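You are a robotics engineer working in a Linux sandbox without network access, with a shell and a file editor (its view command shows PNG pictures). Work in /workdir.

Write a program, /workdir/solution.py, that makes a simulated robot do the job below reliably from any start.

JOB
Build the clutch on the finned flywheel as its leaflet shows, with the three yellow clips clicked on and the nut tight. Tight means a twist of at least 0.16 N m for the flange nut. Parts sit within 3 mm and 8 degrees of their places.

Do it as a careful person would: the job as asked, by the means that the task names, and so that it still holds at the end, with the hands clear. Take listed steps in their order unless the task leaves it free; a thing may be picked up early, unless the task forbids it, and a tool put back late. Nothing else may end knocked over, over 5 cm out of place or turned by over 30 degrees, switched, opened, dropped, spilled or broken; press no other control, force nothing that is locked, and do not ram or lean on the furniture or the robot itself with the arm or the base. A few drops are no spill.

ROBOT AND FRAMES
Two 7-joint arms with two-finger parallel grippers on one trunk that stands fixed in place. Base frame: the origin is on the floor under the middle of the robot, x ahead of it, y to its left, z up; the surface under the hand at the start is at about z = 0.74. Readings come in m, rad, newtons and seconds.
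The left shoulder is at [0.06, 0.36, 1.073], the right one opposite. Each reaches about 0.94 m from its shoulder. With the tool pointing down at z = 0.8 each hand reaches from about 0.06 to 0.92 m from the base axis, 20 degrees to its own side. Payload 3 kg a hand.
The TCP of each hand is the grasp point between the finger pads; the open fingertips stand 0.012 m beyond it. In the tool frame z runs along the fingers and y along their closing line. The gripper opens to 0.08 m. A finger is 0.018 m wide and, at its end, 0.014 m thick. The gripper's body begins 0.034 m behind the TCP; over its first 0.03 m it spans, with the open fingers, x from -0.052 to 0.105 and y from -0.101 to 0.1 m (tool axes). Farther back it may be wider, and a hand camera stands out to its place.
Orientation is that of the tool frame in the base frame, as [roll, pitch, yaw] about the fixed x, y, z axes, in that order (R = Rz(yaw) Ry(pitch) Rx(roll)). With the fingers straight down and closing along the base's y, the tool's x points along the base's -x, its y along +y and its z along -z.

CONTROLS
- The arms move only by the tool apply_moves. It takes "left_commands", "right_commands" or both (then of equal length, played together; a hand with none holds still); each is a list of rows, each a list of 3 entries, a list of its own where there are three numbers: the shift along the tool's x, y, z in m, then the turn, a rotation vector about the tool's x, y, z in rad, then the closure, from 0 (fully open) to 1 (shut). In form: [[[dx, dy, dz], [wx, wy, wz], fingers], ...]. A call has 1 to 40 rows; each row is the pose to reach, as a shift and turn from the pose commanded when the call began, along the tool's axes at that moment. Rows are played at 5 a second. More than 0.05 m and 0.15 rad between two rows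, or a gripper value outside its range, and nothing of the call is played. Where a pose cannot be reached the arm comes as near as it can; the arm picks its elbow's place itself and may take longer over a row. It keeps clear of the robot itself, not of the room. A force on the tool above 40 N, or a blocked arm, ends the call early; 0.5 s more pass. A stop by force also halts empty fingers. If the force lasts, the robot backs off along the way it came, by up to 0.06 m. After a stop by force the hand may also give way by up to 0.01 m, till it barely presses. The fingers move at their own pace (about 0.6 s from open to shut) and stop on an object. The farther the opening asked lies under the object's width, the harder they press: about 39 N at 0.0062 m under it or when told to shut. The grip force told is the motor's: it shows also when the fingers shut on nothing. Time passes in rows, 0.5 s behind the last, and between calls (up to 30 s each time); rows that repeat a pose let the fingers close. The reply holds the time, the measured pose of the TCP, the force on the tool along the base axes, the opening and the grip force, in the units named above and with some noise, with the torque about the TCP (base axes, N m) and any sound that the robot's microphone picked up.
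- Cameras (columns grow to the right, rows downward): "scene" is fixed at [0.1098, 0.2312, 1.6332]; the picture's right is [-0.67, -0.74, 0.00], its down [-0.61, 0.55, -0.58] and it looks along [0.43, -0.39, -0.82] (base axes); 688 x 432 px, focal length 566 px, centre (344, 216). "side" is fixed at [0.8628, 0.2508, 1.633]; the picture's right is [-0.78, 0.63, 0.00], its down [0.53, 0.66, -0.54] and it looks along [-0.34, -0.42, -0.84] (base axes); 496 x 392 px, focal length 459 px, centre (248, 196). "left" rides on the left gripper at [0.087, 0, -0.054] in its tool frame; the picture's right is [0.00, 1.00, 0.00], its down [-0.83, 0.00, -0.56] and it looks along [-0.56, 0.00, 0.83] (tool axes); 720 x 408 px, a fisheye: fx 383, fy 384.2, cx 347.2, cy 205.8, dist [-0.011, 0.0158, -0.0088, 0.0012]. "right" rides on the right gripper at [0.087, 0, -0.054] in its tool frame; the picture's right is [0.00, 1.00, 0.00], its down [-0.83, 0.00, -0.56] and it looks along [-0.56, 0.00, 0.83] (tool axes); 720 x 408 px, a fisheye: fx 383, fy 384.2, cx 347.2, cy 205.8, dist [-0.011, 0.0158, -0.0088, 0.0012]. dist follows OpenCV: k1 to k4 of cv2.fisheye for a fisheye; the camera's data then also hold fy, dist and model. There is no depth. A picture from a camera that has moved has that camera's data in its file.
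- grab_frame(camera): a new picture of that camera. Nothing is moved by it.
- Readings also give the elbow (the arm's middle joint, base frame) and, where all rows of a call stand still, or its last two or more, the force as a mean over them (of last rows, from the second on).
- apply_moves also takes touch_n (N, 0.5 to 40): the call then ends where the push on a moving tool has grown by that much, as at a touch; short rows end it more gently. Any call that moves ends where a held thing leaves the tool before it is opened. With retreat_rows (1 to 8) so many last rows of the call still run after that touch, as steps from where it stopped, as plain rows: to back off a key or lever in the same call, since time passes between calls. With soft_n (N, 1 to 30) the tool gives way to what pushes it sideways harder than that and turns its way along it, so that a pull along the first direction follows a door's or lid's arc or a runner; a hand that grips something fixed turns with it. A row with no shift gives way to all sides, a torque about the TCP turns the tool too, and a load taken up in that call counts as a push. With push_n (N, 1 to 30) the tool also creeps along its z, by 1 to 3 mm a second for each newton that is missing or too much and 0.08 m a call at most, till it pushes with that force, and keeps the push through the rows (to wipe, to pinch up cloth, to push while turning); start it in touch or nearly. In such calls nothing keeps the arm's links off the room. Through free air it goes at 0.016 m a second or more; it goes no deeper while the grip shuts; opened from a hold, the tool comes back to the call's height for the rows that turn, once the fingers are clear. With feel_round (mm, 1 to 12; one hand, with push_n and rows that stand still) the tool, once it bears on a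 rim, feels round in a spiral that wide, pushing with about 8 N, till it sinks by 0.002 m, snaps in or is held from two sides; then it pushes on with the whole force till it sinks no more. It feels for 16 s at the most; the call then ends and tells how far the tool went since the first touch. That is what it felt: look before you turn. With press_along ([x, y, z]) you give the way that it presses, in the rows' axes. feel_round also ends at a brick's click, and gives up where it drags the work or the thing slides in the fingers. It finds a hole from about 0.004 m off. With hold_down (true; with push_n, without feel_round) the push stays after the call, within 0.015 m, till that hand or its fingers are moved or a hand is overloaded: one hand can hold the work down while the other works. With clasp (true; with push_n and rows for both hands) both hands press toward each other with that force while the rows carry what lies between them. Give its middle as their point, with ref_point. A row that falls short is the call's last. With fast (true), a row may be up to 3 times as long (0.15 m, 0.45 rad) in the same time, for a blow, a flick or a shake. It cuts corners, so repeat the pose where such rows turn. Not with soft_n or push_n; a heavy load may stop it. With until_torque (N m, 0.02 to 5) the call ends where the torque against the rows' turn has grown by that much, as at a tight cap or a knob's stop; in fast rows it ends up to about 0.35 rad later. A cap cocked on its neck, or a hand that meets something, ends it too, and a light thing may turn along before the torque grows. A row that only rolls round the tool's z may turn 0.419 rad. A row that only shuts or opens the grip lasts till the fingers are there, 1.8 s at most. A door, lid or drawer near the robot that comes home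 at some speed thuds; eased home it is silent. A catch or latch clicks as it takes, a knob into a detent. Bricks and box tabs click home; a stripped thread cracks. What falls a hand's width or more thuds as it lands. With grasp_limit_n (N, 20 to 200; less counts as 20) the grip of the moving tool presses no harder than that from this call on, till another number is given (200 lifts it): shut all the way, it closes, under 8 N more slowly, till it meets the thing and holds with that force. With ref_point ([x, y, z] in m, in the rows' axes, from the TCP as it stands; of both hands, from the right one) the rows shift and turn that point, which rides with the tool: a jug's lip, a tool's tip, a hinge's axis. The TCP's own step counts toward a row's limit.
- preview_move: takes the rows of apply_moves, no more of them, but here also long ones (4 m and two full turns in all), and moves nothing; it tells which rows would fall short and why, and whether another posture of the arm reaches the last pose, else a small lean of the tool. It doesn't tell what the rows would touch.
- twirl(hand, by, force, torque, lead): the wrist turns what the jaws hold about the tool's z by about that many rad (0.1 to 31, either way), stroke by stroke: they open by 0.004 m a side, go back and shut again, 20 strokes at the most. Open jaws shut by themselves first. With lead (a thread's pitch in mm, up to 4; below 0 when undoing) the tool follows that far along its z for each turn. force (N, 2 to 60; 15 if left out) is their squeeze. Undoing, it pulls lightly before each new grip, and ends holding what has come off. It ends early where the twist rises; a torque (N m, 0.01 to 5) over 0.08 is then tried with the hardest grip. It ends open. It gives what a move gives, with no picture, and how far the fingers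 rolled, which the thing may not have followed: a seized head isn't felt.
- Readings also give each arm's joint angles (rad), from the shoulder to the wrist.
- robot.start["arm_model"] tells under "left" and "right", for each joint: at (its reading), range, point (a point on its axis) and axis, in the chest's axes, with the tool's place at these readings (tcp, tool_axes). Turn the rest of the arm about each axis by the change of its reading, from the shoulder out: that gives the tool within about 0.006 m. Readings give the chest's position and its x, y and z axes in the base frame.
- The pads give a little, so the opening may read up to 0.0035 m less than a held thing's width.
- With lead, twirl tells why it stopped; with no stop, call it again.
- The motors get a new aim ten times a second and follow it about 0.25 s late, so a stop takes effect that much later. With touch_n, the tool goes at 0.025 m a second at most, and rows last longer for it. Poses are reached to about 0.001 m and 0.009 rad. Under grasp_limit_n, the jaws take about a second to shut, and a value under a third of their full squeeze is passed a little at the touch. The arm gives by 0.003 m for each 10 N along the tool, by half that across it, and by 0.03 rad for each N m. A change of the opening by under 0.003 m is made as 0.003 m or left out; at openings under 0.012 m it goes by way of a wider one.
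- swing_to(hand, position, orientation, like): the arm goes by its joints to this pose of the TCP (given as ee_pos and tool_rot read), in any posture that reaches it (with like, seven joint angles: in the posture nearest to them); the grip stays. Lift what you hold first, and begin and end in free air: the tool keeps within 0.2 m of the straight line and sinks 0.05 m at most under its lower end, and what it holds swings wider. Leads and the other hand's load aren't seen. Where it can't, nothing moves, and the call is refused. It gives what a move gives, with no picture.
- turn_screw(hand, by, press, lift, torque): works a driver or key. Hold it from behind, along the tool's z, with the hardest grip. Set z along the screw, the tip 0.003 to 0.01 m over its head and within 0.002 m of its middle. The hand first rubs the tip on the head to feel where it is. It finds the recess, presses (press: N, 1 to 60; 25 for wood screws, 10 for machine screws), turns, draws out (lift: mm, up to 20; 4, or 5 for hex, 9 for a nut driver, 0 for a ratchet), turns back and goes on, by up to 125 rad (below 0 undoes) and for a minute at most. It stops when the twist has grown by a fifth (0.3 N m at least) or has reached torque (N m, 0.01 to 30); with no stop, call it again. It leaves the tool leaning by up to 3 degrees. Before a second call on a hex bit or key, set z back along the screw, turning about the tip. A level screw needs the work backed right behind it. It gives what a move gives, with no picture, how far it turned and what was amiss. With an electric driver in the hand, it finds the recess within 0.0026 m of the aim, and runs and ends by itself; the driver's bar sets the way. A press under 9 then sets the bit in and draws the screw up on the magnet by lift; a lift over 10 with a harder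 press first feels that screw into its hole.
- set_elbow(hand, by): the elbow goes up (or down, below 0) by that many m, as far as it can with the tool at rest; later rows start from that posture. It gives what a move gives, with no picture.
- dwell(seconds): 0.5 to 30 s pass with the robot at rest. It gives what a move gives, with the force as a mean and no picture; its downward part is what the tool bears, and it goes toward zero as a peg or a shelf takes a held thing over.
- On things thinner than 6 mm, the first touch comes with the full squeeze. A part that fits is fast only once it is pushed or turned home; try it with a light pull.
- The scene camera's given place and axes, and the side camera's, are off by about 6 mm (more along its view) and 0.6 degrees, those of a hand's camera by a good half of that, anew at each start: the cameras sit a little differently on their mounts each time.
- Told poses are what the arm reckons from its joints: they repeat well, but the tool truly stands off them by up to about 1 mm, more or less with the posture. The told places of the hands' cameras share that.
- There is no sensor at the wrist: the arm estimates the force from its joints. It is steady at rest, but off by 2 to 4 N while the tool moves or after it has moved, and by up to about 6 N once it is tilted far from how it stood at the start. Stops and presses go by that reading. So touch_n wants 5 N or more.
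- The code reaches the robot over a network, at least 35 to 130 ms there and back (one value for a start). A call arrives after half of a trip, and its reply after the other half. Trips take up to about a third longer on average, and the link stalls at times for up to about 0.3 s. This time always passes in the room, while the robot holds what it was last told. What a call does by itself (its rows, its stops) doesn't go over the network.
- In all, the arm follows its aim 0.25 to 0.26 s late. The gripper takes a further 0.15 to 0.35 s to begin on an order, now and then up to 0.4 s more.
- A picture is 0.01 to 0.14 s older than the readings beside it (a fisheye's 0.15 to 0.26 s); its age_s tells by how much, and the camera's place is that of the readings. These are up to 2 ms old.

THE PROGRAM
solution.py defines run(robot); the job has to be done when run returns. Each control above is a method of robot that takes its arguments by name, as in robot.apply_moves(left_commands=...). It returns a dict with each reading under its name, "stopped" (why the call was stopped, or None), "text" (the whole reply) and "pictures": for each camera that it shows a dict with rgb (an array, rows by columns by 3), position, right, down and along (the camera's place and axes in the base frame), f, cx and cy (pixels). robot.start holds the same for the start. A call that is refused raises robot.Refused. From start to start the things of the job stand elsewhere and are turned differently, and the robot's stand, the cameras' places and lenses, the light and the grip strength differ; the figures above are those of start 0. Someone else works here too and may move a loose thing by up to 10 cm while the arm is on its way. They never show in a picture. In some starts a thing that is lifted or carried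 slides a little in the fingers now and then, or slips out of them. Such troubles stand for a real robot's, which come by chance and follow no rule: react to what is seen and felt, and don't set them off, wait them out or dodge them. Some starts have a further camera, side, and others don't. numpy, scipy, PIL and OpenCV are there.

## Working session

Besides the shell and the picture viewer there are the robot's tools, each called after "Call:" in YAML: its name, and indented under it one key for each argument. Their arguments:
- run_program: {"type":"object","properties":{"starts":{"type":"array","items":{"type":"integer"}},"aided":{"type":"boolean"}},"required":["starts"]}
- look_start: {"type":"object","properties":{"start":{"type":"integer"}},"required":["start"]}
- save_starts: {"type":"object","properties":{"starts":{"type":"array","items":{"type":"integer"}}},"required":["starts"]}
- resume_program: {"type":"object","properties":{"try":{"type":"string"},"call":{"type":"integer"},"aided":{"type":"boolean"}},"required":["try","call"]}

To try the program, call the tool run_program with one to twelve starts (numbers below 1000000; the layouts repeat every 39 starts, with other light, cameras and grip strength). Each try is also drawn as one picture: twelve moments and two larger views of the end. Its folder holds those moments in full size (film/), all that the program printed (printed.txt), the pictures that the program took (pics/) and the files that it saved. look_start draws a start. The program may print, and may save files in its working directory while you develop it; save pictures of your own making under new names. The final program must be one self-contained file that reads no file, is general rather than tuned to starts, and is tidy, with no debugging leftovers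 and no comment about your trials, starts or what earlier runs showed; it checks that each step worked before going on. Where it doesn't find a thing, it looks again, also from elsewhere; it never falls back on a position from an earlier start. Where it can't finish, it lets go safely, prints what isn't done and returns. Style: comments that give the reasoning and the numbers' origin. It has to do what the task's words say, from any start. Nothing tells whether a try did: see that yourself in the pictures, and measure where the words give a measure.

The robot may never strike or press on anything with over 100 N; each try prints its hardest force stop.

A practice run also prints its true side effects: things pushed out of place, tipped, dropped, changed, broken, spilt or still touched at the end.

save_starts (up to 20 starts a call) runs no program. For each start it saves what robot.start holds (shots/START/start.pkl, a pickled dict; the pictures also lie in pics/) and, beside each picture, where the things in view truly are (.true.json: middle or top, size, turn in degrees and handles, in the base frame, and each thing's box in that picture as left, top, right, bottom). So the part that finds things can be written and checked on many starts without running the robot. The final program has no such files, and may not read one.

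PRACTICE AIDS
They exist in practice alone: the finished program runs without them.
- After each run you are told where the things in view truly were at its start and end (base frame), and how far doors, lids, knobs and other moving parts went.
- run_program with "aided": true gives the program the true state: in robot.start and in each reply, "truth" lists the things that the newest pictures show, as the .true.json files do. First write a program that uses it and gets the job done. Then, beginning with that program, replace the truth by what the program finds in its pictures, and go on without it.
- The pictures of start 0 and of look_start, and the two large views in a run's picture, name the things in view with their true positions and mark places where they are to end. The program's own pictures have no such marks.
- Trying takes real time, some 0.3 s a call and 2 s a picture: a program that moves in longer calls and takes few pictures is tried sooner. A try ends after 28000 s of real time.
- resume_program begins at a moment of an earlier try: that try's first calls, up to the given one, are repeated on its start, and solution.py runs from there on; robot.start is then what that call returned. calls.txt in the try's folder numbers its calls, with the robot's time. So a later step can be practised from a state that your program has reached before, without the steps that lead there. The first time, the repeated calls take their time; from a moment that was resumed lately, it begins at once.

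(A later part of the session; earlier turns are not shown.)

View /workdir/runs/040_start98/film.png

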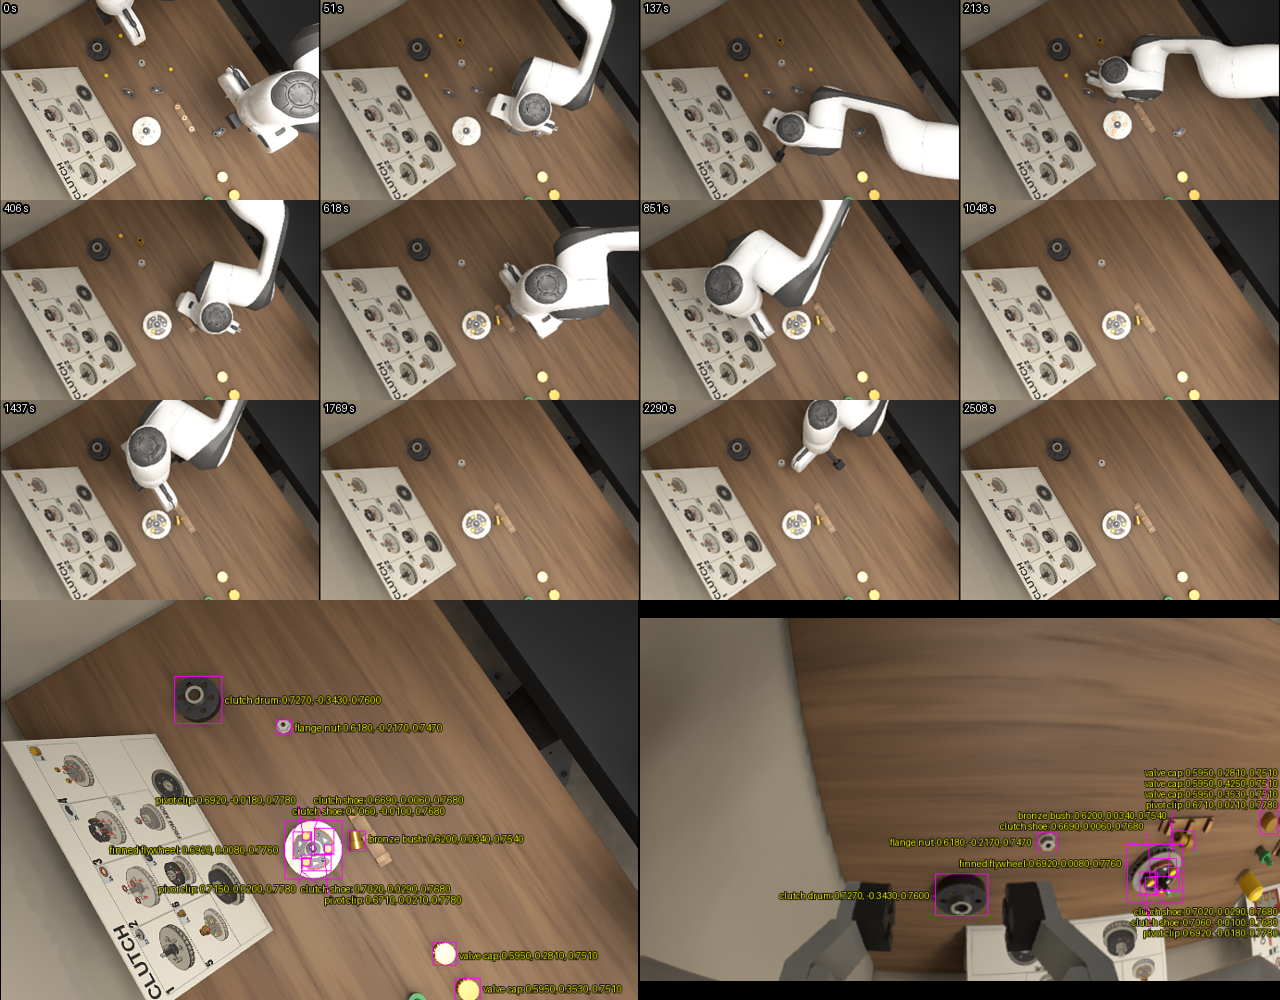

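```bash
cd /workdir && wc -l src/* && cat src/10_base.py src/20_shapes.py
```

```text
    77 src/10_base.py
   211 src/20_shapes.py
   291 src/30_vision.py
   199 src/40_hand.py
   251 src/50_bench.py
   254 src/60_plan.py
   745 src/70_job.py
  2028 total
import cv2
import numpy as np
from scipy import fft, ndimage, spatial
from scipy.spatial.transform import Rotation

MM = 0.001
TURN = 2 * np.pi
UP = np.array([0.0, 0.0, 1.0])


class Trouble(Exception):
    """A step did not work out; the text says what was seen or felt."""


# ---------------------------------------------------------------------------
# Frames
# ---------------------------------------------------------------------------

def spin(vector):
    return Rotation.from_rotvec(vector).as_matrix()


def heading(angle):
    return np.array([np.cos(angle), np.sin(angle), 0.0])


def bearing(vector):
    return np.arctan2(vector[1], vector[0])


def wrap(angle, period=TURN):
    return (angle + period / 2) % period - period / 2


def apart(a, b):
    """Distance between two points as seen from above."""
    return np.hypot(a[0] - b[0], a[1] - b[1])


class Pose:
    def __init__(self, pos=(0, 0, 0), axes=np.eye(3)):
        self.pos = np.array(pos, float)
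        self.axes = axes

    @classmethod
    def flat(cls, pos, yaw=0.0):
        return cls(pos, spin(yaw * UP))

    def __call__(self, points):
        return np.asarray(points, float) @ self.axes.T + self.pos

    def __matmul__(self, other):
        return Pose(self(other.pos), self.axes @ other.axes)

    def inverse(self):
        return Pose(-self.pos @ self.axes, self.axes.T)

    def nudged(self, step):
        """Shifted by step[:3] and turned about its own origin by step[3:]."""
        return Pose(self.pos + step[:3], spin(step[3:]) @ self.axes)

    @property
    def yaw(self):
        return bearing(self.axes[:, 0])

    @property
    def tilt(self):
        return np.arccos(np.clip(self.axes[2, 2], -1, 1))


def tool_axes(yaw, lean=0.0):
    """Fingers down. At yaw 0 the camera is on the robot's side and looks ahead.

    A lean turns the tool about its closing line; above 0 it lowers the camera.
    """
    return spin(yaw * UP) @ spin([0, -lean, 0]) @ np.diag([-1.0, 1.0, -1.0])


# ---------------------------------------------------------------------------
# The parts. Sizes are in mm, measured in calibrated pictures of the kit; a
# part's origin is in the middle of its underside.
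# ---------------------------------------------------------------------------

RING = 25.35            # radius on which the flywheel's pins stand
GUIDE = 1.257           # from a pivot pin anticlockwise to its shoe's guide pin
DISC_TOP = 20.0
PIVOT_TOP = 39.6
COLLAR_TOP = 30.0
SHAFT_TOP = 60.0
STUD_TOP = 72.5
DRUM_SEAT = 22.0
THIRDS = np.arange(3) * TURN / 3

# Colours as multiples of the table's own, each with the leeway that shade and glare call for.
WOOD = (1.05, 0.33)
GREY = (0.2, 0.45)
COPPER = (2.05 - 0.15j, 0.73)
BRONZE = (1.8 + 0.8j, 0.7)
YELLOW = (2.4 + 1.4j, 1.2)


def arc(radius, z, start=0.0, end=TURN, at=(0, 0), count=None):
    """Points on a level circle, each with the direction in which the edge runs."""
    count = count or int(np.clip(radius * abs(end - start) / 1.5, 8, 60))
    a = start + (np.arange(count) + 0.5) * (end - start) / count
    c, s, o = np.cos(a), np.sin(a), np.zeros(count)
    return np.c_[(at[0] + radius * c) * MM, (at[1] + radius * s) * MM, o + z * MM, -s, c, o]


def line(a, b, count=5):
    a, b = np.array(a, float), np.array(b, float)
    along = (b - a) / np.linalg.norm(b - a)
    points = a + np.linspace(0.15, 0.85, count)[:, None] * (b - a)
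    return np.c_[points * MM, np.tile(along, (count, 1))]


def polygon(corners, z, count=5):
    return np.vstack([line((*a[:2], z), (*b[:2], z), count)
                      for a, b in zip(corners, np.roll(corners, 1, axis=0))])


def facing(eye, at=(0, 0)):
    return bearing(eye[:2] / MM - np.asarray(at)[:2])


def near(eye, radius, z, at=(0, 0), half=1.3):
    """The stretch of a circle that is turned toward the eye."""
    a = facing(eye, at)
    return arc(radius, z, a - half, a + half, at)


def far(eye, radius, z, at=(0, 0), half=1.6):
    a = facing(eye, at) + np.pi
    return arc(radius, z, a - half, a + half, at)


def flanks(eye, radius, low, high, at=(0, 0), count=5):
    """The two outlines of an upright cylinder."""
    half = np.arccos(min(1.0, radius / max(apart(eye / MM, at), 1e-6)))
    feet = [np.asarray(at)[:2] + radius * heading(facing(eye, at) + s * half)[:2] for s in (1, -1)]
    return np.vstack([line((*foot, low), (*foot, high), count) for foot in feet])


def moved(edges, pose):
    return np.c_[pose(edges[:, :3]), edges[:, 3:] @ pose.axes.T]


class Shape:
    """What a part looks like.

    face     edges of its level top face, which look the same from everywhere
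    sides    function of the eye: edges that shift with the point of view
    solids   upright cylinders (x, y, radius, low, high) that make up its bulk
    skin     points on its top where its colour shows
    colour   that colour and its leeway (see View.colour)
    period   turn after which it looks the same; 0 for a round part
    under    further edges, which show when it lies on its side or on its head
    """

    def __init__(self, name, face, sides, solids, skin, colour, period=0.0, under=()):
        self.name, self.face, self.sides, self.period = name, np.vstack(face), sides, period
        self.skin, self.colour, self.under = skin[:, :3], colour, list(under)
        self.solids = np.array(solids, float) * MM
        self.height = self.solids[:, 4].max()
        self.middle = np.append(self.solids[:, :2].mean(axis=0), 0.0)
        self.radius = max(apart(s, self.middle) + s[2] for s in self.solids)

    def edges(self, eye, every=False):
        return np.vstack(self.sides(eye) + self.under * bool(every))


def hidden(points, eye, solids):
    """Which of the points lie behind one of the cylinders."""
    ray = eye - points
    x, y, radius, low, high = solids.T[:, :, None]
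    rise = np.where(abs(ray[:, 2]) < 1e-6, 1e-6, ray[:, 2])
    ends = np.sort([(low - points[:, 2]) / rise, (high - 0.3 * MM - points[:, 2]) / rise], axis=0)
    first, last = np.maximum(ends[0], 0), np.minimum(ends[1], 1)
    dx, dy = x - points[:, 0], y - points[:, 1]
    s = (dx * ray[:, 0] + dy * ray[:, 1]) / (ray[:, 0] ** 2 + ray[:, 1] ** 2 + 1e-12)
    s = np.clip(s, first, last)
    miss = np.hypot(dx - s * ray[:, 0], dy - s * ray[:, 1])
    # The 0.3 mm keep a cylinder from hiding its own outline.
    return ((first < last) & (miss < radius - 0.3 * MM)).any(axis=0)


PIVOTS = [RING * heading(a)[:2] for a in THIRDS]
GUIDES = [RING * heading(a + GUIDE)[:2] for a in THIRDS]


def disc_sides(eye):
    return [far(eye, 50.5, 19.6, half=2.0), near(eye, 50.9, 18.9, half=1.0), near(eye, 51, 4.0, half=0.8)]


def flywheel_sides(eye):
    edges = disc_sides(eye) + [near(eye, 12.8, DISC_TOP), far(eye, 12.85, 29.55),
                               flanks(eye, 5.85, 36, 59, count=9), flanks(eye, 3.95, 63, 71)]
    for pivot, guide in zip(PIVOTS, GUIDES):
        edges += [flanks(eye, 3.9, 21, 38, pivot, 8), far(eye, 2.6, PIVOT_TOP, pivot, 1.0)[::2],
                  flanks(eye, 1.85, 23, 30, guide, 3)]
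    return edges


# What shows of the flywheel whatever is on it: its rim, beside a bulk as large as the drum.
DISC = Shape("flywheel", [arc(50, 19.8)], disc_sides,
             [(0, 0, 50.8, 0, 19.0), (0, 0, 41, 20, 46)], arc(46, DISC_TOP), GREY)
FLYWHEEL = Shape(
    "flywheel", [DISC.face], flywheel_sides,
    [(0, 0, 50.8, 0, 19.0), (0, 0, 12.7, 20, 30), (0, 0, 5.9, 30, SHAFT_TOP), (0, 0, 4, 60, STUD_TOP)]
    + [(*p, 3.9, 20, 38.5) for p in PIVOTS] + [(*g, 1.9, 20, 31) for g in GUIDES],
    DISC.skin, GREY, TURN / 3)

SHIM_THICK = 1.5
SHIM = Shape(
    "shim", [arc(8.4, SHIM_THICK), arc(4.4, SHIM_THICK)],
    lambda eye: [far(eye, 8.4, SHIM_THICK, half=1.9), near(eye, 4.55, SHIM_THICK, half=1.7)],
    [(0, 0, 8.4, 0, SHIM_THICK)], arc(6.4, SHIM_THICK), COPPER)

# The shims lie on the ribs of a wooden rack, or have slid off them. Its x axis runs along it.
RIBS, RIB_TOP, RACK_TOP = (-46, 0, 46), 15.0, 6.0
RACK_FACE = [polygon([(x - 5, -13), (x + 5, -13), (x + 5, 13), (x - 5, 13)], RIB_TOP) for x in RIBS]
RACK = Shape(
    "rack", RACK_FACE,
    lambda eye: RACK_FACE + [line((-60, s * 13, RACK_TOP), (60, s * 13, RACK_TOP), 24) for s in (1, -1)]
    + [line((s * 60, -13, RACK_TOP), (s * 60, 13, RACK_TOP), 8) for s in (1, -1)],
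    [(x, y, 5, RACK_TOP, RIB_TOP) for x in RIBS for y in (-9, 0, 9)]
    + [(x, 0, 13, 0, RACK_TOP) for x in range(-48, 49, 12)],
    line((-60, 0, RACK_TOP), (60, 0, RACK_TOP), 24), (1.2, 0.5), np.pi)

# A shoe's origin is the centre of its curve, which comes to lie on the shaft.
SHOE_TOP = 11.8
SHOE_TURN = 0.558       # the direction square to its length
SHOE_FACE = [
    arc(4.3, SHOE_TOP, at=PIVOTS[0]), arc(2.85, SHOE_TOP, at=GUIDES[0]),
    arc(8.55, SHOE_TOP, -3.0, 0.0, PIVOTS[0]), arc(16.4, SHOE_TOP, 0.05, 1.45),
    arc(34.0, SHOE_TOP - 0.2, 0.0, 1.45), arc(36.3, SHOE_TOP - 0.3, 0.3, 1.45),
    line((*17 * heading(1.53)[:2], SHOE_TOP), (*34 * heading(1.53)[:2], SHOE_TOP), 8),
    polygon([(25.1, 14.3), (19.0, 10.8), (15.5, 20.3)], SHOE_TOP, 4)]
SHOE = Shape(
    "shoe", SHOE_FACE, lambda eye: SHOE_FACE,
    [(*PIVOTS[0], 8.4, 0, SHOE_TOP)]
    + [(*26.4 * heading(a)[:2], 9.7, 0, SHOE_TOP) for a in (0.35, 0.65, 0.95, 1.25)],
    arc(30.5, SHOE_TOP, 0.2, 1.4), GREY, TURN, [edges * (1, 1, 0, 1, 1, 1) for edges in SHOE_FACE[:-1]])

CLIP_TOP = 8.7
CLIP_FLIPPED = Pose(CLIP_TOP * MM * UP, spin((np.pi, 0, 0)))
CLIP = Shape(
    "clip", [arc(6.7, CLIP_TOP)],
    lambda eye: [far(eye, 6.55, 8.5, half=1.3), near(eye, 6.85, 0), flanks(eye, 6.85, 0, 8, count=4)],
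    [(0, 0, 6.85, 0, CLIP_TOP)], arc(4, CLIP_TOP), YELLOW, under=[arc(6.85, 0), arc(6.55, 8.5), arc(4.1, 0)])

BUSH_TOP = 32.0
BUSH = Shape(
    "bush", [arc(9.8, BUSH_TOP), arc(6.45, BUSH_TOP)],
    lambda eye: [far(eye, 9.5, BUSH_TOP), near(eye, 6.45, BUSH_TOP, half=1.5),
                 flanks(eye, 10.45, 15, 30, count=7), flanks(eye, 13.85, 0, 12), near(eye, 13.85, 0)],
    [(0, 0, 13.85, 0, 12.5), (0, 0, 10.45, 12.5, BUSH_TOP)], arc(8.2, BUSH_TOP), BRONZE,
    under=[arc(13.85, 0), arc(6.45, 0), arc(13.85, 12.5), arc(9.8, BUSH_TOP)])

DRUM_WEB, DRUM_TOP = 23.7, 39.1
DRUM_HOLES = [arc(5.4, DRUM_WEB, at=27.8 * heading(a), count=10) for a in np.arange(6) * TURN / 6]
DRUM = Shape(
    "drum", [arc(41.2, DRUM_WEB)] + DRUM_HOLES,
    lambda eye: [far(eye, 41.2, DRUM_WEB, half=1.8), near(eye, 41.3, 0.3, half=1.0), arc(16.8, DRUM_TOP),
                 near(eye, 11.2, DRUM_TOP, half=1.5)] + DRUM_HOLES,
    [(0, 0, 41.2, 0, DRUM_WEB), (0, 0, 16.8, DRUM_WEB, DRUM_TOP)], arc(37, DRUM_WEB), GREY, TURN / 6)

# The nut's x axis is square to a pair of its flats, 19 mm apart.
NUT_TOP = 14.0
NUT_FACE = [polygon([11.0 * heading((k + 0.5) * TURN / 6) for k in range(6)], NUT_TOP), arc(4.2, NUT_TOP)]
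NUT = Shape(
    "nut", NUT_FACE,
    lambda eye: NUT_FACE + [arc(13.45, 2.6)],
    [(0, 0, 13.4, 0, 2.6), (0, 0, 10.4, 2.6, NUT_TOP)], arc(7, NUT_TOP), GREY, TURN / 6,
    [arc(13.45, 0), arc(4.2, 0)])


def assembly(seated, pending=None):
    """The flywheel with these (shape, seat) pairs on it, as one shape. A pending one only hides things."""
    def sides(eye):
        return flywheel_sides(eye) + [moved(shape.edges(seat.inverse()(eye)), seat) for shape, seat in seated]

    solids = [FLYWHEEL.solids] + [
        np.c_[seat(shape.solids[:, :3] * (1, 1, 0))[:, :2], shape.solids[:, 2], shape.solids[:, 3:] + seat.pos[2]]
        for shape, seat in seated + [pending] * bool(pending)]
    whole = Shape("flywheel", [DISC.face], sides, np.vstack(solids) / MM, DISC.skin, GREY, TURN / 3)
    whole.middle, whole.radius = DISC.middle, DISC.radius
    return whole
```

```bash
cd /workdir && cat src/30_vision.py src/50_bench.py
```

```text
# ---------------------------------------------------------------------------
# Pictures
# ---------------------------------------------------------------------------

TIP = 12 * MM           # the fingertips stand this far beyond the TCP
WIDE = 80 * MM
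UPRIGHT = 0.25          # a part that is tilted by more has fallen over, or leans on something


def box(xs, ys, zs):
    return np.array([(x, y, z) for x in xs for y in ys for z in zs], float) * MM


def camera_pose(picture):
    axes = np.array([picture["right"], picture["down"], picture["along"]]).T
    return Pose(picture["position"], Rotation.from_matrix(axes).as_matrix())


class View:
    """One picture of a hand's fisheye camera."""

    def __init__(self, hand, picture):
        self.hand, self.tool, self.opening = hand, hand.pose, hand.opening
        self.focal = np.array([picture["f"], picture.get("fy", picture["f"])])
        self.centre = np.array([picture["cx"], picture["cy"]])
        self.dist = np.append(np.asarray(picture["dist"])[::-1], 1.0)
        # In logarithms an edge is as strong in shade as in light; the 12 grey
        # levels that are added keep the grain of black areas from counting.
        smooth = cv2.GaussianBlur(picture["rgb"].astype(np.float32), (0, 0), 0.7)
        self.image = np.log(smooth + 12)
        tone = np.log(cv2.GaussianBlur(smooth, (0, 0), 0.7) + 3)
        self.chroma = tone[..., :2] - tone[..., 1:]
        self.clear = np.zeros(smooth.shape[:2], np.uint8)
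        self.clear[3:-3, 3:-3] = 1
        half = self.opening / 2 / MM
        for s in (1, -1):
            pad = box((-9, 9), (s * half, s * (half + 14)), (-7, 11))
            root = box((-11, 11), (s * (half + 14), s * (half + 27)), (-27,))
            self.cover(self.tool(pad))
            self.cover(self.tool(np.vstack([box((-9, 9), (s * (half + 6), s * (half + 15)), (-6,)), root])))

    @property
    def camera(self):
        return self.tool @ self.hand.mount

    def project(self, points):
        q = self.camera.inverse()(points)
        r = np.hypot(q[..., 0], q[..., 1]) + 1e-12
        angle = np.arctan2(r, q[..., 2])
        return q[..., :2] * (angle * np.polyval(self.dist, angle ** 2) / r)[..., None] * self.focal + self.centre

    def paint(self, mask, points, value, margin=2):
        """Fill the convex outline of these points in a mask."""
        hull = cv2.convexHull(np.round(self.project(points)).astype(np.int32))
        cv2.fillConvexPoly(mask, hull, value)
        cv2.polylines(mask, [hull], True, value, 2 * margin + 1)

    def cover(self, points):
        """Leave out of all measurements what lies behind these points."""
        self.paint(self.clear, points, 0)

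    @staticmethod
    def sample(image, pixels, smooth=cv2.INTER_LINEAR):
        grid = np.atleast_2d(pixels[..., 0]), np.atleast_2d(pixels[..., 1])
        values = cv2.remap(image, *(g.astype(np.float32) for g in grid), smooth)
        return values.reshape(pixels.shape[:-1] + image.shape[2:])

    def shows(self, pixels):
        return self.sample(self.clear, pixels, cv2.INTER_NEAREST) > 0

    def colour(self, pixels):
        """Red over green and green over blue, in logarithms, as one complex number.

        It is divided by the same for the table, which takes out the camera's cast.
        """
        return self.sample(self.chroma, pixels) @ (1, 1j) / self.hand.wood

    def tinted(self, pixels, colour):
        """Whether the pixels are of this colour. Shade deepens a strong one, which does not count against it."""
        (tint, leeway), seen = colour, self.colour(pixels)
        if abs(tint) > 1.5:
            seen /= np.maximum(abs(seen / tint), 1)
        return self.shows(pixels) & (abs(seen - tint) < leeway)

    def misses(self, edges, reach):
        """Look across each edge for its image, up to reach pixels either way.

        Returns how far off it lies (NaN where there is none), and by how many
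        pixels a shift of the point along the base axes would close that gap.
        """
        points = edges[:, :3]
        pixels = self.project(points)
        slope = np.stack([self.project(points + 1e-5 * e) - pixels for e in np.eye(3)], axis=2) / 1e-5
        along = np.einsum("nij,nj->ni", slope, edges[:, 3:])
        along /= np.linalg.norm(along, axis=1, keepdims=True) + 1e-9
        across = along[:, ::-1] * (1, -1)
        steps = np.arange(-reach - 1, reach + 1.1, 0.5)
        track = pixels[:, None] + steps[:, None] * across[:, None]
        # Three tracks side by side calm the grain.
        profile = sum(self.sample(self.image, track + s * along[:, None], cv2.INTER_CUBIC) for s in (-1, 0, 1)) / 3
        grey = np.exp(profile)
        change = np.linalg.norm(grey[:, 2:] - grey[:, :-2], axis=2) / grey.mean(axis=(1, 2))[:, None]
        before, here, after = change[:, :-2], change[:, 1:-1], change[:, 2:]
        steps = steps[2:-2]
        # Of several edges take a strong and near one; 0.05 is twice the grain.
        merit = np.where((here >= before) & (here > after) & (here > 0.05),
                         np.minimum(here, 0.3) * np.exp(-(steps / reach) ** 2), 0)
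        best = np.arange(len(points)), merit.argmax(axis=1)
        bend = before[best] - 2 * here[best] + after[best]
        gap = steps[best[1]] + 0.25 * (before[best] - after[best]) / np.minimum(bend, -1e-9)
        return np.where(merit[best] > 0, gap, np.nan), np.einsum("ni,nij->nj", across, slope)


def corners(shape, pose):
    """For each cylinder of a part, the points round its two rims."""
    rim = np.array([heading(a) for a in np.arange(24) * TURN / 24])
    return [pose(np.vstack([rim * radius + (x, y, z) for z in (low, high)]))
            for x, y, radius, low, high in shape.solids]


def visible_edges(view, shape, pose, behind=None, every=False):
    """The part's edges that this picture can show, in the base frame.

    behind is another (shape, pose) that may hide some of them.
    """
    eye = pose.inverse()(view.camera.pos)
    edges = shape.edges(eye, every or pose.tilt > UPRIGHT)
    edges = moved(edges[~hidden(edges[:, :3], eye, shape.solids)], pose)
    if behind:
        back = behind[1].inverse()
        edges = edges[~hidden(back(edges[:, :3]), back(view.camera.pos), behind[0].solids)]
    return edges[view.shows(view.project(edges[:, :3]))] if len(edges) else edges


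def solve(rows, gaps, prior, reach):
    """Least squares in which stray edges count little; unknowns are in units of their spread."""
    step = np.zeros(len(prior))
    for scale in (reach, reach / 2, max(reach / 4, 0.5), max(reach / 4, 0.5)):
        # Neighbouring points of an edge err alike, so each counts as good to 1 px.
        weight = 1 / (1 + ((gaps - rows @ step) / scale) ** 2)
        step = np.linalg.solve(rows.T @ (rows * weight[:, None]) + np.eye(len(prior)),
                               rows.T @ (gaps * weight) - prior)
    return step


def spread(shift, height=0.0, tilt=0.0, turn=0.0):
    """How far a pose may be off, in mm and rad, as a matrix in the base axes."""
    return np.diag([shift * MM, shift * MM, height * MM, tilt, tilt, turn])


def hits(views, shape, pose, behind=None, every=False):
    """For each point on the part's edges, whether the pictures show it within a pixel of its place."""
    return np.concatenate([[]] + [abs(view.misses(edges, 2)[0]) < 1 for view in views
                                  if len(edges := visible_edges(view, shape, pose, behind, every))])


def match(views, shape, pose, behind=None):
    """The share of the edges that are where they should be; it takes 15 points for a full score."""
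    found = hits(views, shape, pose, behind)
    return found.sum() / max(len(found), 15)


def evidence(views, shape, pose):
    """Edges found less edges missed. Of two attitudes with the same outline, it favours the one that explains the holes."""
    return np.sum(2 * hits(views, shape, pose, every=True) - 1)


def fit(views, shape, pose, doubt, reaches=(5, 3, 2, 2), behind=None):
    """Move a part's pose, within the doubt (see spread), till its edges lie on those pictured."""
    total = np.zeros(6)
    for reach in reaches:
        rows, gaps = [np.zeros((0, 6))], [np.zeros(0)]
        for view in views:
            edges = visible_edges(view, shape, pose, behind)
            if len(edges):
                gap, pull = view.misses(edges, reach)
                found = ~np.isnan(gap)
                rows.append(np.c_[pull, np.cross(edges[:, :3] - pose.pos, pull)][found] @ doubt)
                gaps.append(gap[found])
        step = solve(np.vstack(rows), np.concatenate(gaps), total, reach)
        total += step
        pose = pose.nudged(doubt @ step)
    return pose


def search(view, shape, centre, half, step, most=8):
    """Level poses of a part within half of centre, as (score, pose), best first.

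    The picture is redrawn as seen from above at the height of the part's top
    face, where that face has the same outline wherever it lies. Edges are
    compared by direction alone, as glare can make a dark part a bright one.
    """
    size = fft.next_fast_len(int(2 * (half + shape.radius) / step) + 4)
    offsets = (np.arange(size) - size // 2) * step
    x, y = np.meshgrid(centre[0] + offsets, centre[1] + offsets, indexing="ij")
    pixels = view.project(np.stack([x, y, np.full_like(x, centre[2] + shape.face[0, 2])], axis=-1))
    above = cv2.GaussianBlur(view.sample(view.image, pixels), (0, 0), 0.8)
    slope = cv2.Sobel(above, -1, 0, 1, scale=1 / 8) + 1j * cv2.Sobel(above, -1, 1, 0, scale=1 / 8)
    field = (slope ** 2).sum(axis=2)      # squaring makes opposite directions equal
    field *= ndimage.binary_erosion(view.shows(pixels), iterations=2) / (abs(field) + 0.04 ** 2)
    spectrum = fft.fft2(field.astype(np.complex64))
    turns = max(1, int(shape.period * shape.radius / (2.5 * step)))
    best, best_yaw = np.zeros((size, size)), np.zeros((size, size))
    for yaw in np.arange(turns) * shape.period / turns:
        edges = moved(shape.face - np.r_[shape.middle, 0, 0, 0], Pose.flat((0, 0, 0), yaw))
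        pattern = np.zeros((size, size), np.complex64)
        np.add.at(pattern, tuple(np.round(edges[:, :2].T / step).astype(int)), -(edges[:, 3] + 1j * edges[:, 4]) ** 2)
        score = fft.ifft2(spectrum * fft.fft2(pattern).conj()).real / len(edges)
        best_yaw[score > best] = yaw
        best = np.maximum(best, score)
    best[np.maximum(abs(x - centre[0]), abs(y - centre[1])) > half] = 0
    peaks = np.argwhere((best > 0.25) & (best == ndimage.maximum_filter(best, int(shape.radius / step) | 1)))
    peaks = sorted(map(tuple, peaks), key=lambda p: -best[p])[:most]
    return [(best[p], Pose.flat((x[p], y[p], centre[2]), best_yaw[p]) @ Pose(-shape.middle)) for p in peaks]


def turn_to_match(views, shape, pose, behind=None):
    """Try a round part's turn in steps of 2 degrees, for its pins or holes."""
    tries = [Pose.flat(pose.pos, yaw) for yaw in np.arange(0, shape.period, np.radians(2))]
    return max(tries, key=lambda p: match(views, shape, p, behind))


def pad_edges(view):
    """Straight edges of the black finger pads: a target fixed to the tool (mm, as pictured).

    They run so that the pad lies on the same side of each.
    """
    half, edges = view.opening / 2 / MM, []
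    for s in (1, -1):
        ends = [[(9, s * (half + 2), 9.4), (9, s * (half + 9.5), 9.4)],
                [(9, s * (half + 9.15), 9), (9, s * (half + 9.15), -5)],
                [(-9, s * (half + 8), -5.45), (-9, s * (half + 1), -5.45)]]
        edges += [line(*pair[::s], count=7) for pair in ends]
    return moved(np.vstack(edges), view.tool)


def find_pads(hand, view):
    """First correction of a camera's place: of all shifts up to 13 mm, the one that fits the pads."""
    edges = pad_edges(view)
    along = view.project(edges[:, :3] + 1e-4 * edges[:, 3:]) - view.project(edges[:, :3])
    inward = along[:, ::-1] * (-1, 1) / np.linalg.norm(along, axis=1, keepdims=True)
    steps = np.arange(-13, 13.1, 0.5) * MM
    shifts = np.stack(np.meshgrid(steps, steps, steps[::2]), axis=-1).reshape(-1, 3)
    grey, scores = view.image.mean(axis=2), []
    for some in np.array_split(shifts, 16):
        pixels = view.project(edges[:, :3] - (some @ view.camera.axes.T)[:, None])
        darker = view.sample(grey, pixels - 2 * inward) - view.sample(grey, pixels + 2 * inward)
        scores.append((np.clip(darker, -0.2, 0.4) * (pixels[..., 1] < len(grey) - 3)).sum(axis=1))
    hand.mount = hand.mount @ Pose(shifts[np.concatenate(scores).argmax()])
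    calibrate(hand, [view], reaches=(3, 2, 2))


def calibrate(hand, views, shape=None, pose=None, reaches=(6, 4, 3, 2, 2)):
    """Correct the place of a hand's camera on its mount.

    The finger pads fix it near the TCP. A part that was pictured from several
    sides also fixes its aim; that part's pose is found along with it.
    """
    # The mount is off by some 3 mm and 0.35 degrees; told poses, by 0.2 mm between nearby postures.
    scale = np.r_[[3 * MM] * 3, [0.006] * 3, np.diag(spread(10, 3, 0, 0.1)), [0.2 * MM] * 3 * len(views)]
    total = np.zeros(len(scale))
    total[:6] = np.r_[hand.mount.pos - hand.told_mount.pos,
                      Rotation.from_matrix(hand.mount.axes @ hand.told_mount.axes.T).as_rotvec()] / scale[:6]
    for reach in reaches:
        rows, gaps = [], []
        for i, view in enumerate(views):
            own = slice(12 + 3 * i, 15 + 3 * i)
            targets = [(pad_edges(view), None)]
            if shape:
                here = Pose(pose.pos + (total * scale)[own], pose.axes)
                targets.append((visible_edges(view, shape, here), here))
            for edges, here in targets:
                if not len(edges):
                    continue
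                gap, pull = view.misses(edges, reach)
                row = np.zeros((len(gap), len(scale)))
                row[:, :3] = -pull @ view.tool.axes
                row[:, 3:6] = -np.cross(edges[:, :3] - view.camera.pos, pull) @ view.tool.axes
                if here:
                    row[:, 6:12] = np.c_[pull, np.cross(edges[:, :3] - here.pos, pull)]
                    row[:, own] = pull
                rows.append(row[~np.isnan(gap)] * scale)
                gaps.append(gap[~np.isnan(gap)])
        step = solve(np.vstack(rows), np.concatenate(gaps), total, reach)
        total += step
        hand.mount = hand.mount.nudged((step * scale)[:6])
        if shape:
            pose = pose.nudged((step * scale)[6:12])
    return pose



# ---------------------------------------------------------------------------
# What stands where
# ---------------------------------------------------------------------------

TABLE = 0.74            # about; measured more closely at the flywheel
CELL = 5 * MM
TALL = 0.45             # height given to a wall: above the wrist at any work pose
KIT = {DRUM: 1, BUSH: 1, SHOE: 3, NUT: 1, CLIP: 3, SHIM: 3}


class Part:
    def __init__(self, shape, pose):
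        self.shape, self.pose = shape, pose
        self.axis = UP          # where its axis pointed when a hand last let go of it

    @property
    def middle(self):
        return self.pose(self.shape.middle)

    @property
    def yaw(self):
        return self.pose.yaw if self.shape.period and not self.fallen else 0.0

    @property
    def fallen(self):
        return self.pose.tilt > UPRIGHT

    def rims(self):
        return np.vstack(corners(self.shape, self.pose))

    def hide_in(self, view):
        for points in corners(self.shape, self.pose):
            view.cover(points)


def on_table(shape):
    """The doubt in the pose of a part whose height is known."""
    return spread(3, 0.1, 0, 0.05 * bool(shape.period))


def share_coloured(view, points, colour):
    """The share of these points that the picture shows in this colour; hidden ones count half."""
    pixels = view.project(points)
    return view.tinted(pixels, colour).sum() / ((len(points) + view.shows(pixels).sum()) / 2)


def coloured(view, shape, pose):
    return share_coloured(view, pose(shape.skin), shape.colour) > 0.45


def find(views, shape, level):
    """The likeliest poses of a part in pictures from on high, best first."""
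    seen = []
    for view in views:
        # From 0.3 m up, the picture is sharp enough within 0.19 m of this point.
        ahead = view.camera.pos + 0.13 * heading(bearing(view.camera.axes[:, 2]))
        for score, pose in search(view, shape, np.append(ahead[:2], level), 0.19, max(MM, shape.radius / 30)):
            pose = fit([view], shape, pose, spread(2, turn=0.05), (3, 2, 2))
            # The leaflet shows the same parts, but not with wood all round them.
            around = arc(shape.radius / MM + 8, 0)[:, :3] + pose(shape.middle)
            if coloured(view, shape, pose) and share_coloured(view, around, WOOD) > 0.2:
                seen.append((score * match([view], shape, pose), pose))
    poses = []
    for merit, pose in sorted(seen, key=lambda s: -s[0]):
        if merit > 0.33 and all(apart(pose(shape.middle), p(shape.middle)) > max(shape.radius, 0.014) for p in poses):
            poses.append(pose)
    return poses


def stand_clip(views, place):
    """The pose of a clip that stands here on one of its ends. Its outline is the same either way; the bore tells."""
    bore = moved(arc(4.1, CLIP_TOP), Pose(place))
    bore_up = np.mean([~np.isnan(view.misses(bore, 3)[0]) for view in views]) > 0.6
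    return Pose(place) @ CLIP_FLIPPED if bore_up else Pose(place)


def odd_spots(views, centre, half, cell, known):
    """Places where something of a part's size, but none of the known parts, hides the wood; nearest first."""
    offsets = np.arange(-half, half, cell)
    grid = centre + np.stack(np.meshgrid(offsets, offsets, 4 * MM), axis=-1)[:, :, 0]
    shown = wood = 0
    for view in views:
        pixels = view.project(grid)
        shown, wood = shown + view.shows(pixels), wood + view.tinted(pixels, WOOD)
    odd = (shown > 1) & (wood == 0)
    for part in known:
        odd &= np.linalg.norm((grid - part.middle)[..., :2], axis=2) > part.shape.radius * (part.shape is not RACK)
    labels, count = ndimage.label(odd)
    patches = [grid[labels == i + 1] for i in range(count)]
    # A shim on its edge hides 25 square mm, the drum 5300.
    spots = [patch.mean(axis=0) - 4 * MM * UP for patch in patches if 15 < len(patch) * (cell / MM) ** 2 < 8000]
    return sorted(spots, key=lambda spot: apart(spot, centre))


def find_any_way(views, shape, spot):
    """The part as it lies at this spot, whichever way up, and how well it fits."""
    tilts = (0, 0.5, 1.0, 1.5) if shape is SHIM else (0, 0.6, 1.57, 1.85, np.pi, -1.57)
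    poses = []
    for tilt in tilts:
        for yaw in np.arange(24 if shape.period or 0 < tilt < np.pi else 1) * TURN / 24:
            # The shoe is tilted about its length; for the other parts one axis is as good as another.
            part = Part(shape, Pose(axes=spin(yaw * UP) @ spin(tilt * heading(SHOE_TURN + np.pi / 2))))
            low, high = part.rims().min(axis=0), part.rims().max(axis=0)
            start = Pose(spot - (low + high * (1, 1, 0)) / (2, 2, 1), part.pose.axes)
            poses.append(fit(views, shape, start, spread(4, 1.5, 0.12, 0.15), (14, 9, 5, 3, 2)))
    pose = max(poses, key=lambda p: evidence(views, shape, p))
    inside = np.vstack([0.75 * rims + 0.25 * rims.mean(axis=0) for rims in corners(shape, pose)])
    merit = match(views, shape, pose) * any(share_coloured(view, inside, shape.colour) > 0.4 for view in views)
    foot = np.append(pose(shape.middle + shape.height / 2 * UP)[:2], spot[2])
    if shape is CLIP and abs(pose.axes[2, 2]) > 0.95:
        pose = stand_clip(views, foot)
    elif pose.tilt < UPRIGHT and abs(pose.pos[2] - spot[2]) < 2 * MM:
        pose = Pose.flat(foot, pose.yaw * bool(shape.period)) @ Pose(-shape.middle)
    return Part(shape, pose), merit


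def find_rack(views, near):
    """Wood on wood shows faintly, and one side of a rib passes for the other; so all places along it are tried."""
    starts = [fit(views, RACK, pose, on_table(RACK))
              for view in views for _, pose in search(view, RACK, near, 0.075, 0.7 * MM, 2)]
    poses = sorted((start @ Pose((x * MM, 0, 0)) for start in starts for x in range(-58, 59, 2)),
                   key=lambda p: -match(views, RACK, p))[:8]
    pose = max((fit(views, RACK, p, on_table(RACK)) for p in poses), key=lambda p: match(views, RACK, p), default=None)
    if pose is None or match(views, RACK, pose) < 0.35:
        raise Trouble("the shims' rack is not to be seen")
    return Part(RACK, pose)


class Bench:
    """The table with the kit on it, and whatever else stands in the hands' way."""

    def __init__(self):
        self.level = TABLE
        self.flywheel, self.rack, self.loose = None, None, []
        self.seated = []                    # (shape, pose on the flywheel)
        self.pending = None                 # the same for a part that is not yet known to be home
        self.spots = []                     # places where something unknown lies
        self.ghosts = []                    # (shape, place) where a closer look showed no such part
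        self.top = None                     # the table top, less what stands on it and is not of the kit
        self.mishaps = []                   # (hand, position, yaw) of grips that failed
        self.fixtures = np.zeros((0, 3))    # points on the walls, the leaflet and other people's things
        self.bare = np.zeros((0, 3))        # points well inside the table top

    def parts(self):
        return [part for part in [self.flywheel, self.rack] + self.loose if part]

    def obstacles(self, *but):
        return np.vstack([self.fixtures] + [part.rims() for part in self.parts() if part not in but])

    def count_seated(self, shape):
        return sum(s is shape for s, _ in self.seated)

    def missing(self, shape):
        return self.count_seated(shape) + sum(part.shape is shape for part in self.loose) < KIT[shape]

    def on_top(self, point):
        return self.top is None or self.top.query(point[:2])[0] < 6 * MM

    def note(self, seated=None, pending=None):
        self.seated += [seated] * bool(seated)
        self.pending = pending
        self.flywheel.shape = assembly(self.seated, pending)

    def add(self, part):
        """Take in a part that was so far mapped as something unknown."""
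        self.loose.append(part)
        near = spatial.KDTree(part.rims()[:, :2]).query(self.fixtures[:, :2])[0] < 0.025
        self.fixtures = self.fixtures[~near | (self.fixtures[:, 2] > self.level + 0.07)]

    def racked(self, part):
        return part.shape is SHIM and (abs(self.rack.pose.inverse()(part.middle)[:2]) < (0.062, 0.014)).all()

    def off_rib(self, point):
        """How far along the rack a point lies from the middle of the nearest rib, in mm."""
        return min((self.rack.pose.inverse()(point)[0] / MM - rib for rib in RIBS), key=abs)

    def find_rest(self, views, shim):
        """How a shim lies: flat on the table, the rack or a rib, or leaning on a rib at 35 degrees."""
        poses = []
        for height, tilt in ((0, 0), (RACK_TOP, 0), (RIB_TOP, 0), (10.5, 0.6), (10.5, -0.6)):
            centre = np.append(shim.middle[:2], self.level + height * MM)
            for _, pose in search(views[0], SHIM, centre, 0.015, 0.4 * MM, 2):
                pose = Pose(pose.pos, spin(tilt * self.rack.pose.axes[:, 1]))
                poses.append(fit(views, SHIM, pose, spread(3, 0.5, 0.1 * bool(tilt))))
                poses[-1].pos[2] = centre[2]
        return max(poses, key=lambda p: match(views, SHIM, fit(views, SHIM, p, spread(1, 1))), default=shim.pose)

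    def find_flywheel(self, views):
        places = [pose.pos for pose in find(views, DISC, self.level) if self.on_top(pose.pos)][:2]
        if self.count_seated(BUSH):
            # The drum hides much of the flywheel, and is then the better mark.
            places += [pose.pos - DRUM_SEAT * MM * UP for pose in find(views, DRUM, self.level + DRUM_SEAT * MM)[:1]]
        if not places:
            raise Trouble("the flywheel is not to be seen")

        def nearest(place):
            return sorted(views, key=lambda view: apart(view.tool.pos, place))[:3]

        place = max(places, key=lambda p: sum(match([view], DISC, fit([view], DISC, Pose(p), spread(1)))
                                              for view in nearest(p)))
        whole = assembly(self.seated, self.pending)
        return Part(whole, turn_to_match(nearest(place), whole, Pose(place)))

    def take_in(self, views):
        """Find all parts anew. Each is then left out of the pictures, lest a hole in it pass for a small part."""
        self.flywheel, self.loose = self.find_flywheel(views), []
        for view in views:
            self.flywheel.hide_in(view)
        for shape in filter(self.missing, KIT):
            # A shim lies up to 15 mm above the table; it is sought at a height in between.
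            for pose in find(views, shape, self.level + 11 * MM * (shape is SHIM)):
                part = Part(shape, pose)
                ghost = any(s is shape and apart(place, part.middle) < 0.008 for s, place in self.ghosts)
                if self.missing(shape) and self.on_top(part.middle) and not ghost:
                    self.loose.append(part)
                    for view in views:
                        part.hide_in(view)
        spots = odd_spots(views, np.array([0.65, -0.12, self.level]), 0.55, 2.5 * MM, self.parts())
        self.spots = list(filter(self.on_top, spots))
        self.map_out(views)

    def map_out(self, views):
        """Map the heights: a point in the air is free if some picture shows the table behind it."""
        grid = np.stack(np.meshgrid(np.arange(0.25, 1.15, CELL), np.arange(-0.8, 0.65, CELL), self.level,
                                    indexing="ij"), axis=-1)[:, :, 0]
        height = np.full(grid.shape[:2], TALL)
        for view in views:
            wood = abs(view.chroma @ (1, 1j) / view.hand.wood - WOOD[0]) < WOOD[1]
            wood = cv2.erode(wood.astype(np.uint8) & view.clear, np.ones((3, 3), np.uint8))
            for rise in np.arange(0, 0.13, 0.01):
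                free = view.sample(wood, view.project(grid + rise * UP), cv2.INTER_NEAREST) > 0
                height[free] = np.minimum(height[free], rise)
        for part in self.parts():
            height[np.linalg.norm((grid - part.middle)[..., :2], axis=2) < part.shape.radius + 0.02] = 0
        height[(height < 0.015) & (ndimage.grey_opening(height, 3) == 0)] = 0       # specks in the grain
        patches = ndimage.label(ndimage.binary_opening(height == 0, np.ones((5, 5))))[0]
        top = patches == np.bincount(patches[patches > 0]).argmax()
        height[:, ~top.any(axis=0)] = TALL
        for j in np.flatnonzero(top.any(axis=0)):
            first, last = np.flatnonzero(top[:, j])[[0, -1]]
            # On the robot's side the table just ends. On the far side the leaflet leans back at 61 degrees.
            height[:first, j] = 0
            height[last:, j] = np.minimum(1.8 * (grid[last:, j, 0] - grid[last, j, 0]), TALL)
        foot = ndimage.minimum_filter(height, 3)
        self.fixtures = np.vstack([(grid + (height - drop)[..., None] * UP)[(height - drop > foot) & (height > 0)]
                                   for drop in np.arange(0, TALL, 0.015)])
        self.bare = grid[::2, ::2][ndimage.binary_erosion(top, iterations=10)[::2, ::2]]
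        if self.top is None and not any(map(self.missing, KIT)):
            self.top = spatial.KDTree(grid[top][:, :2])
```

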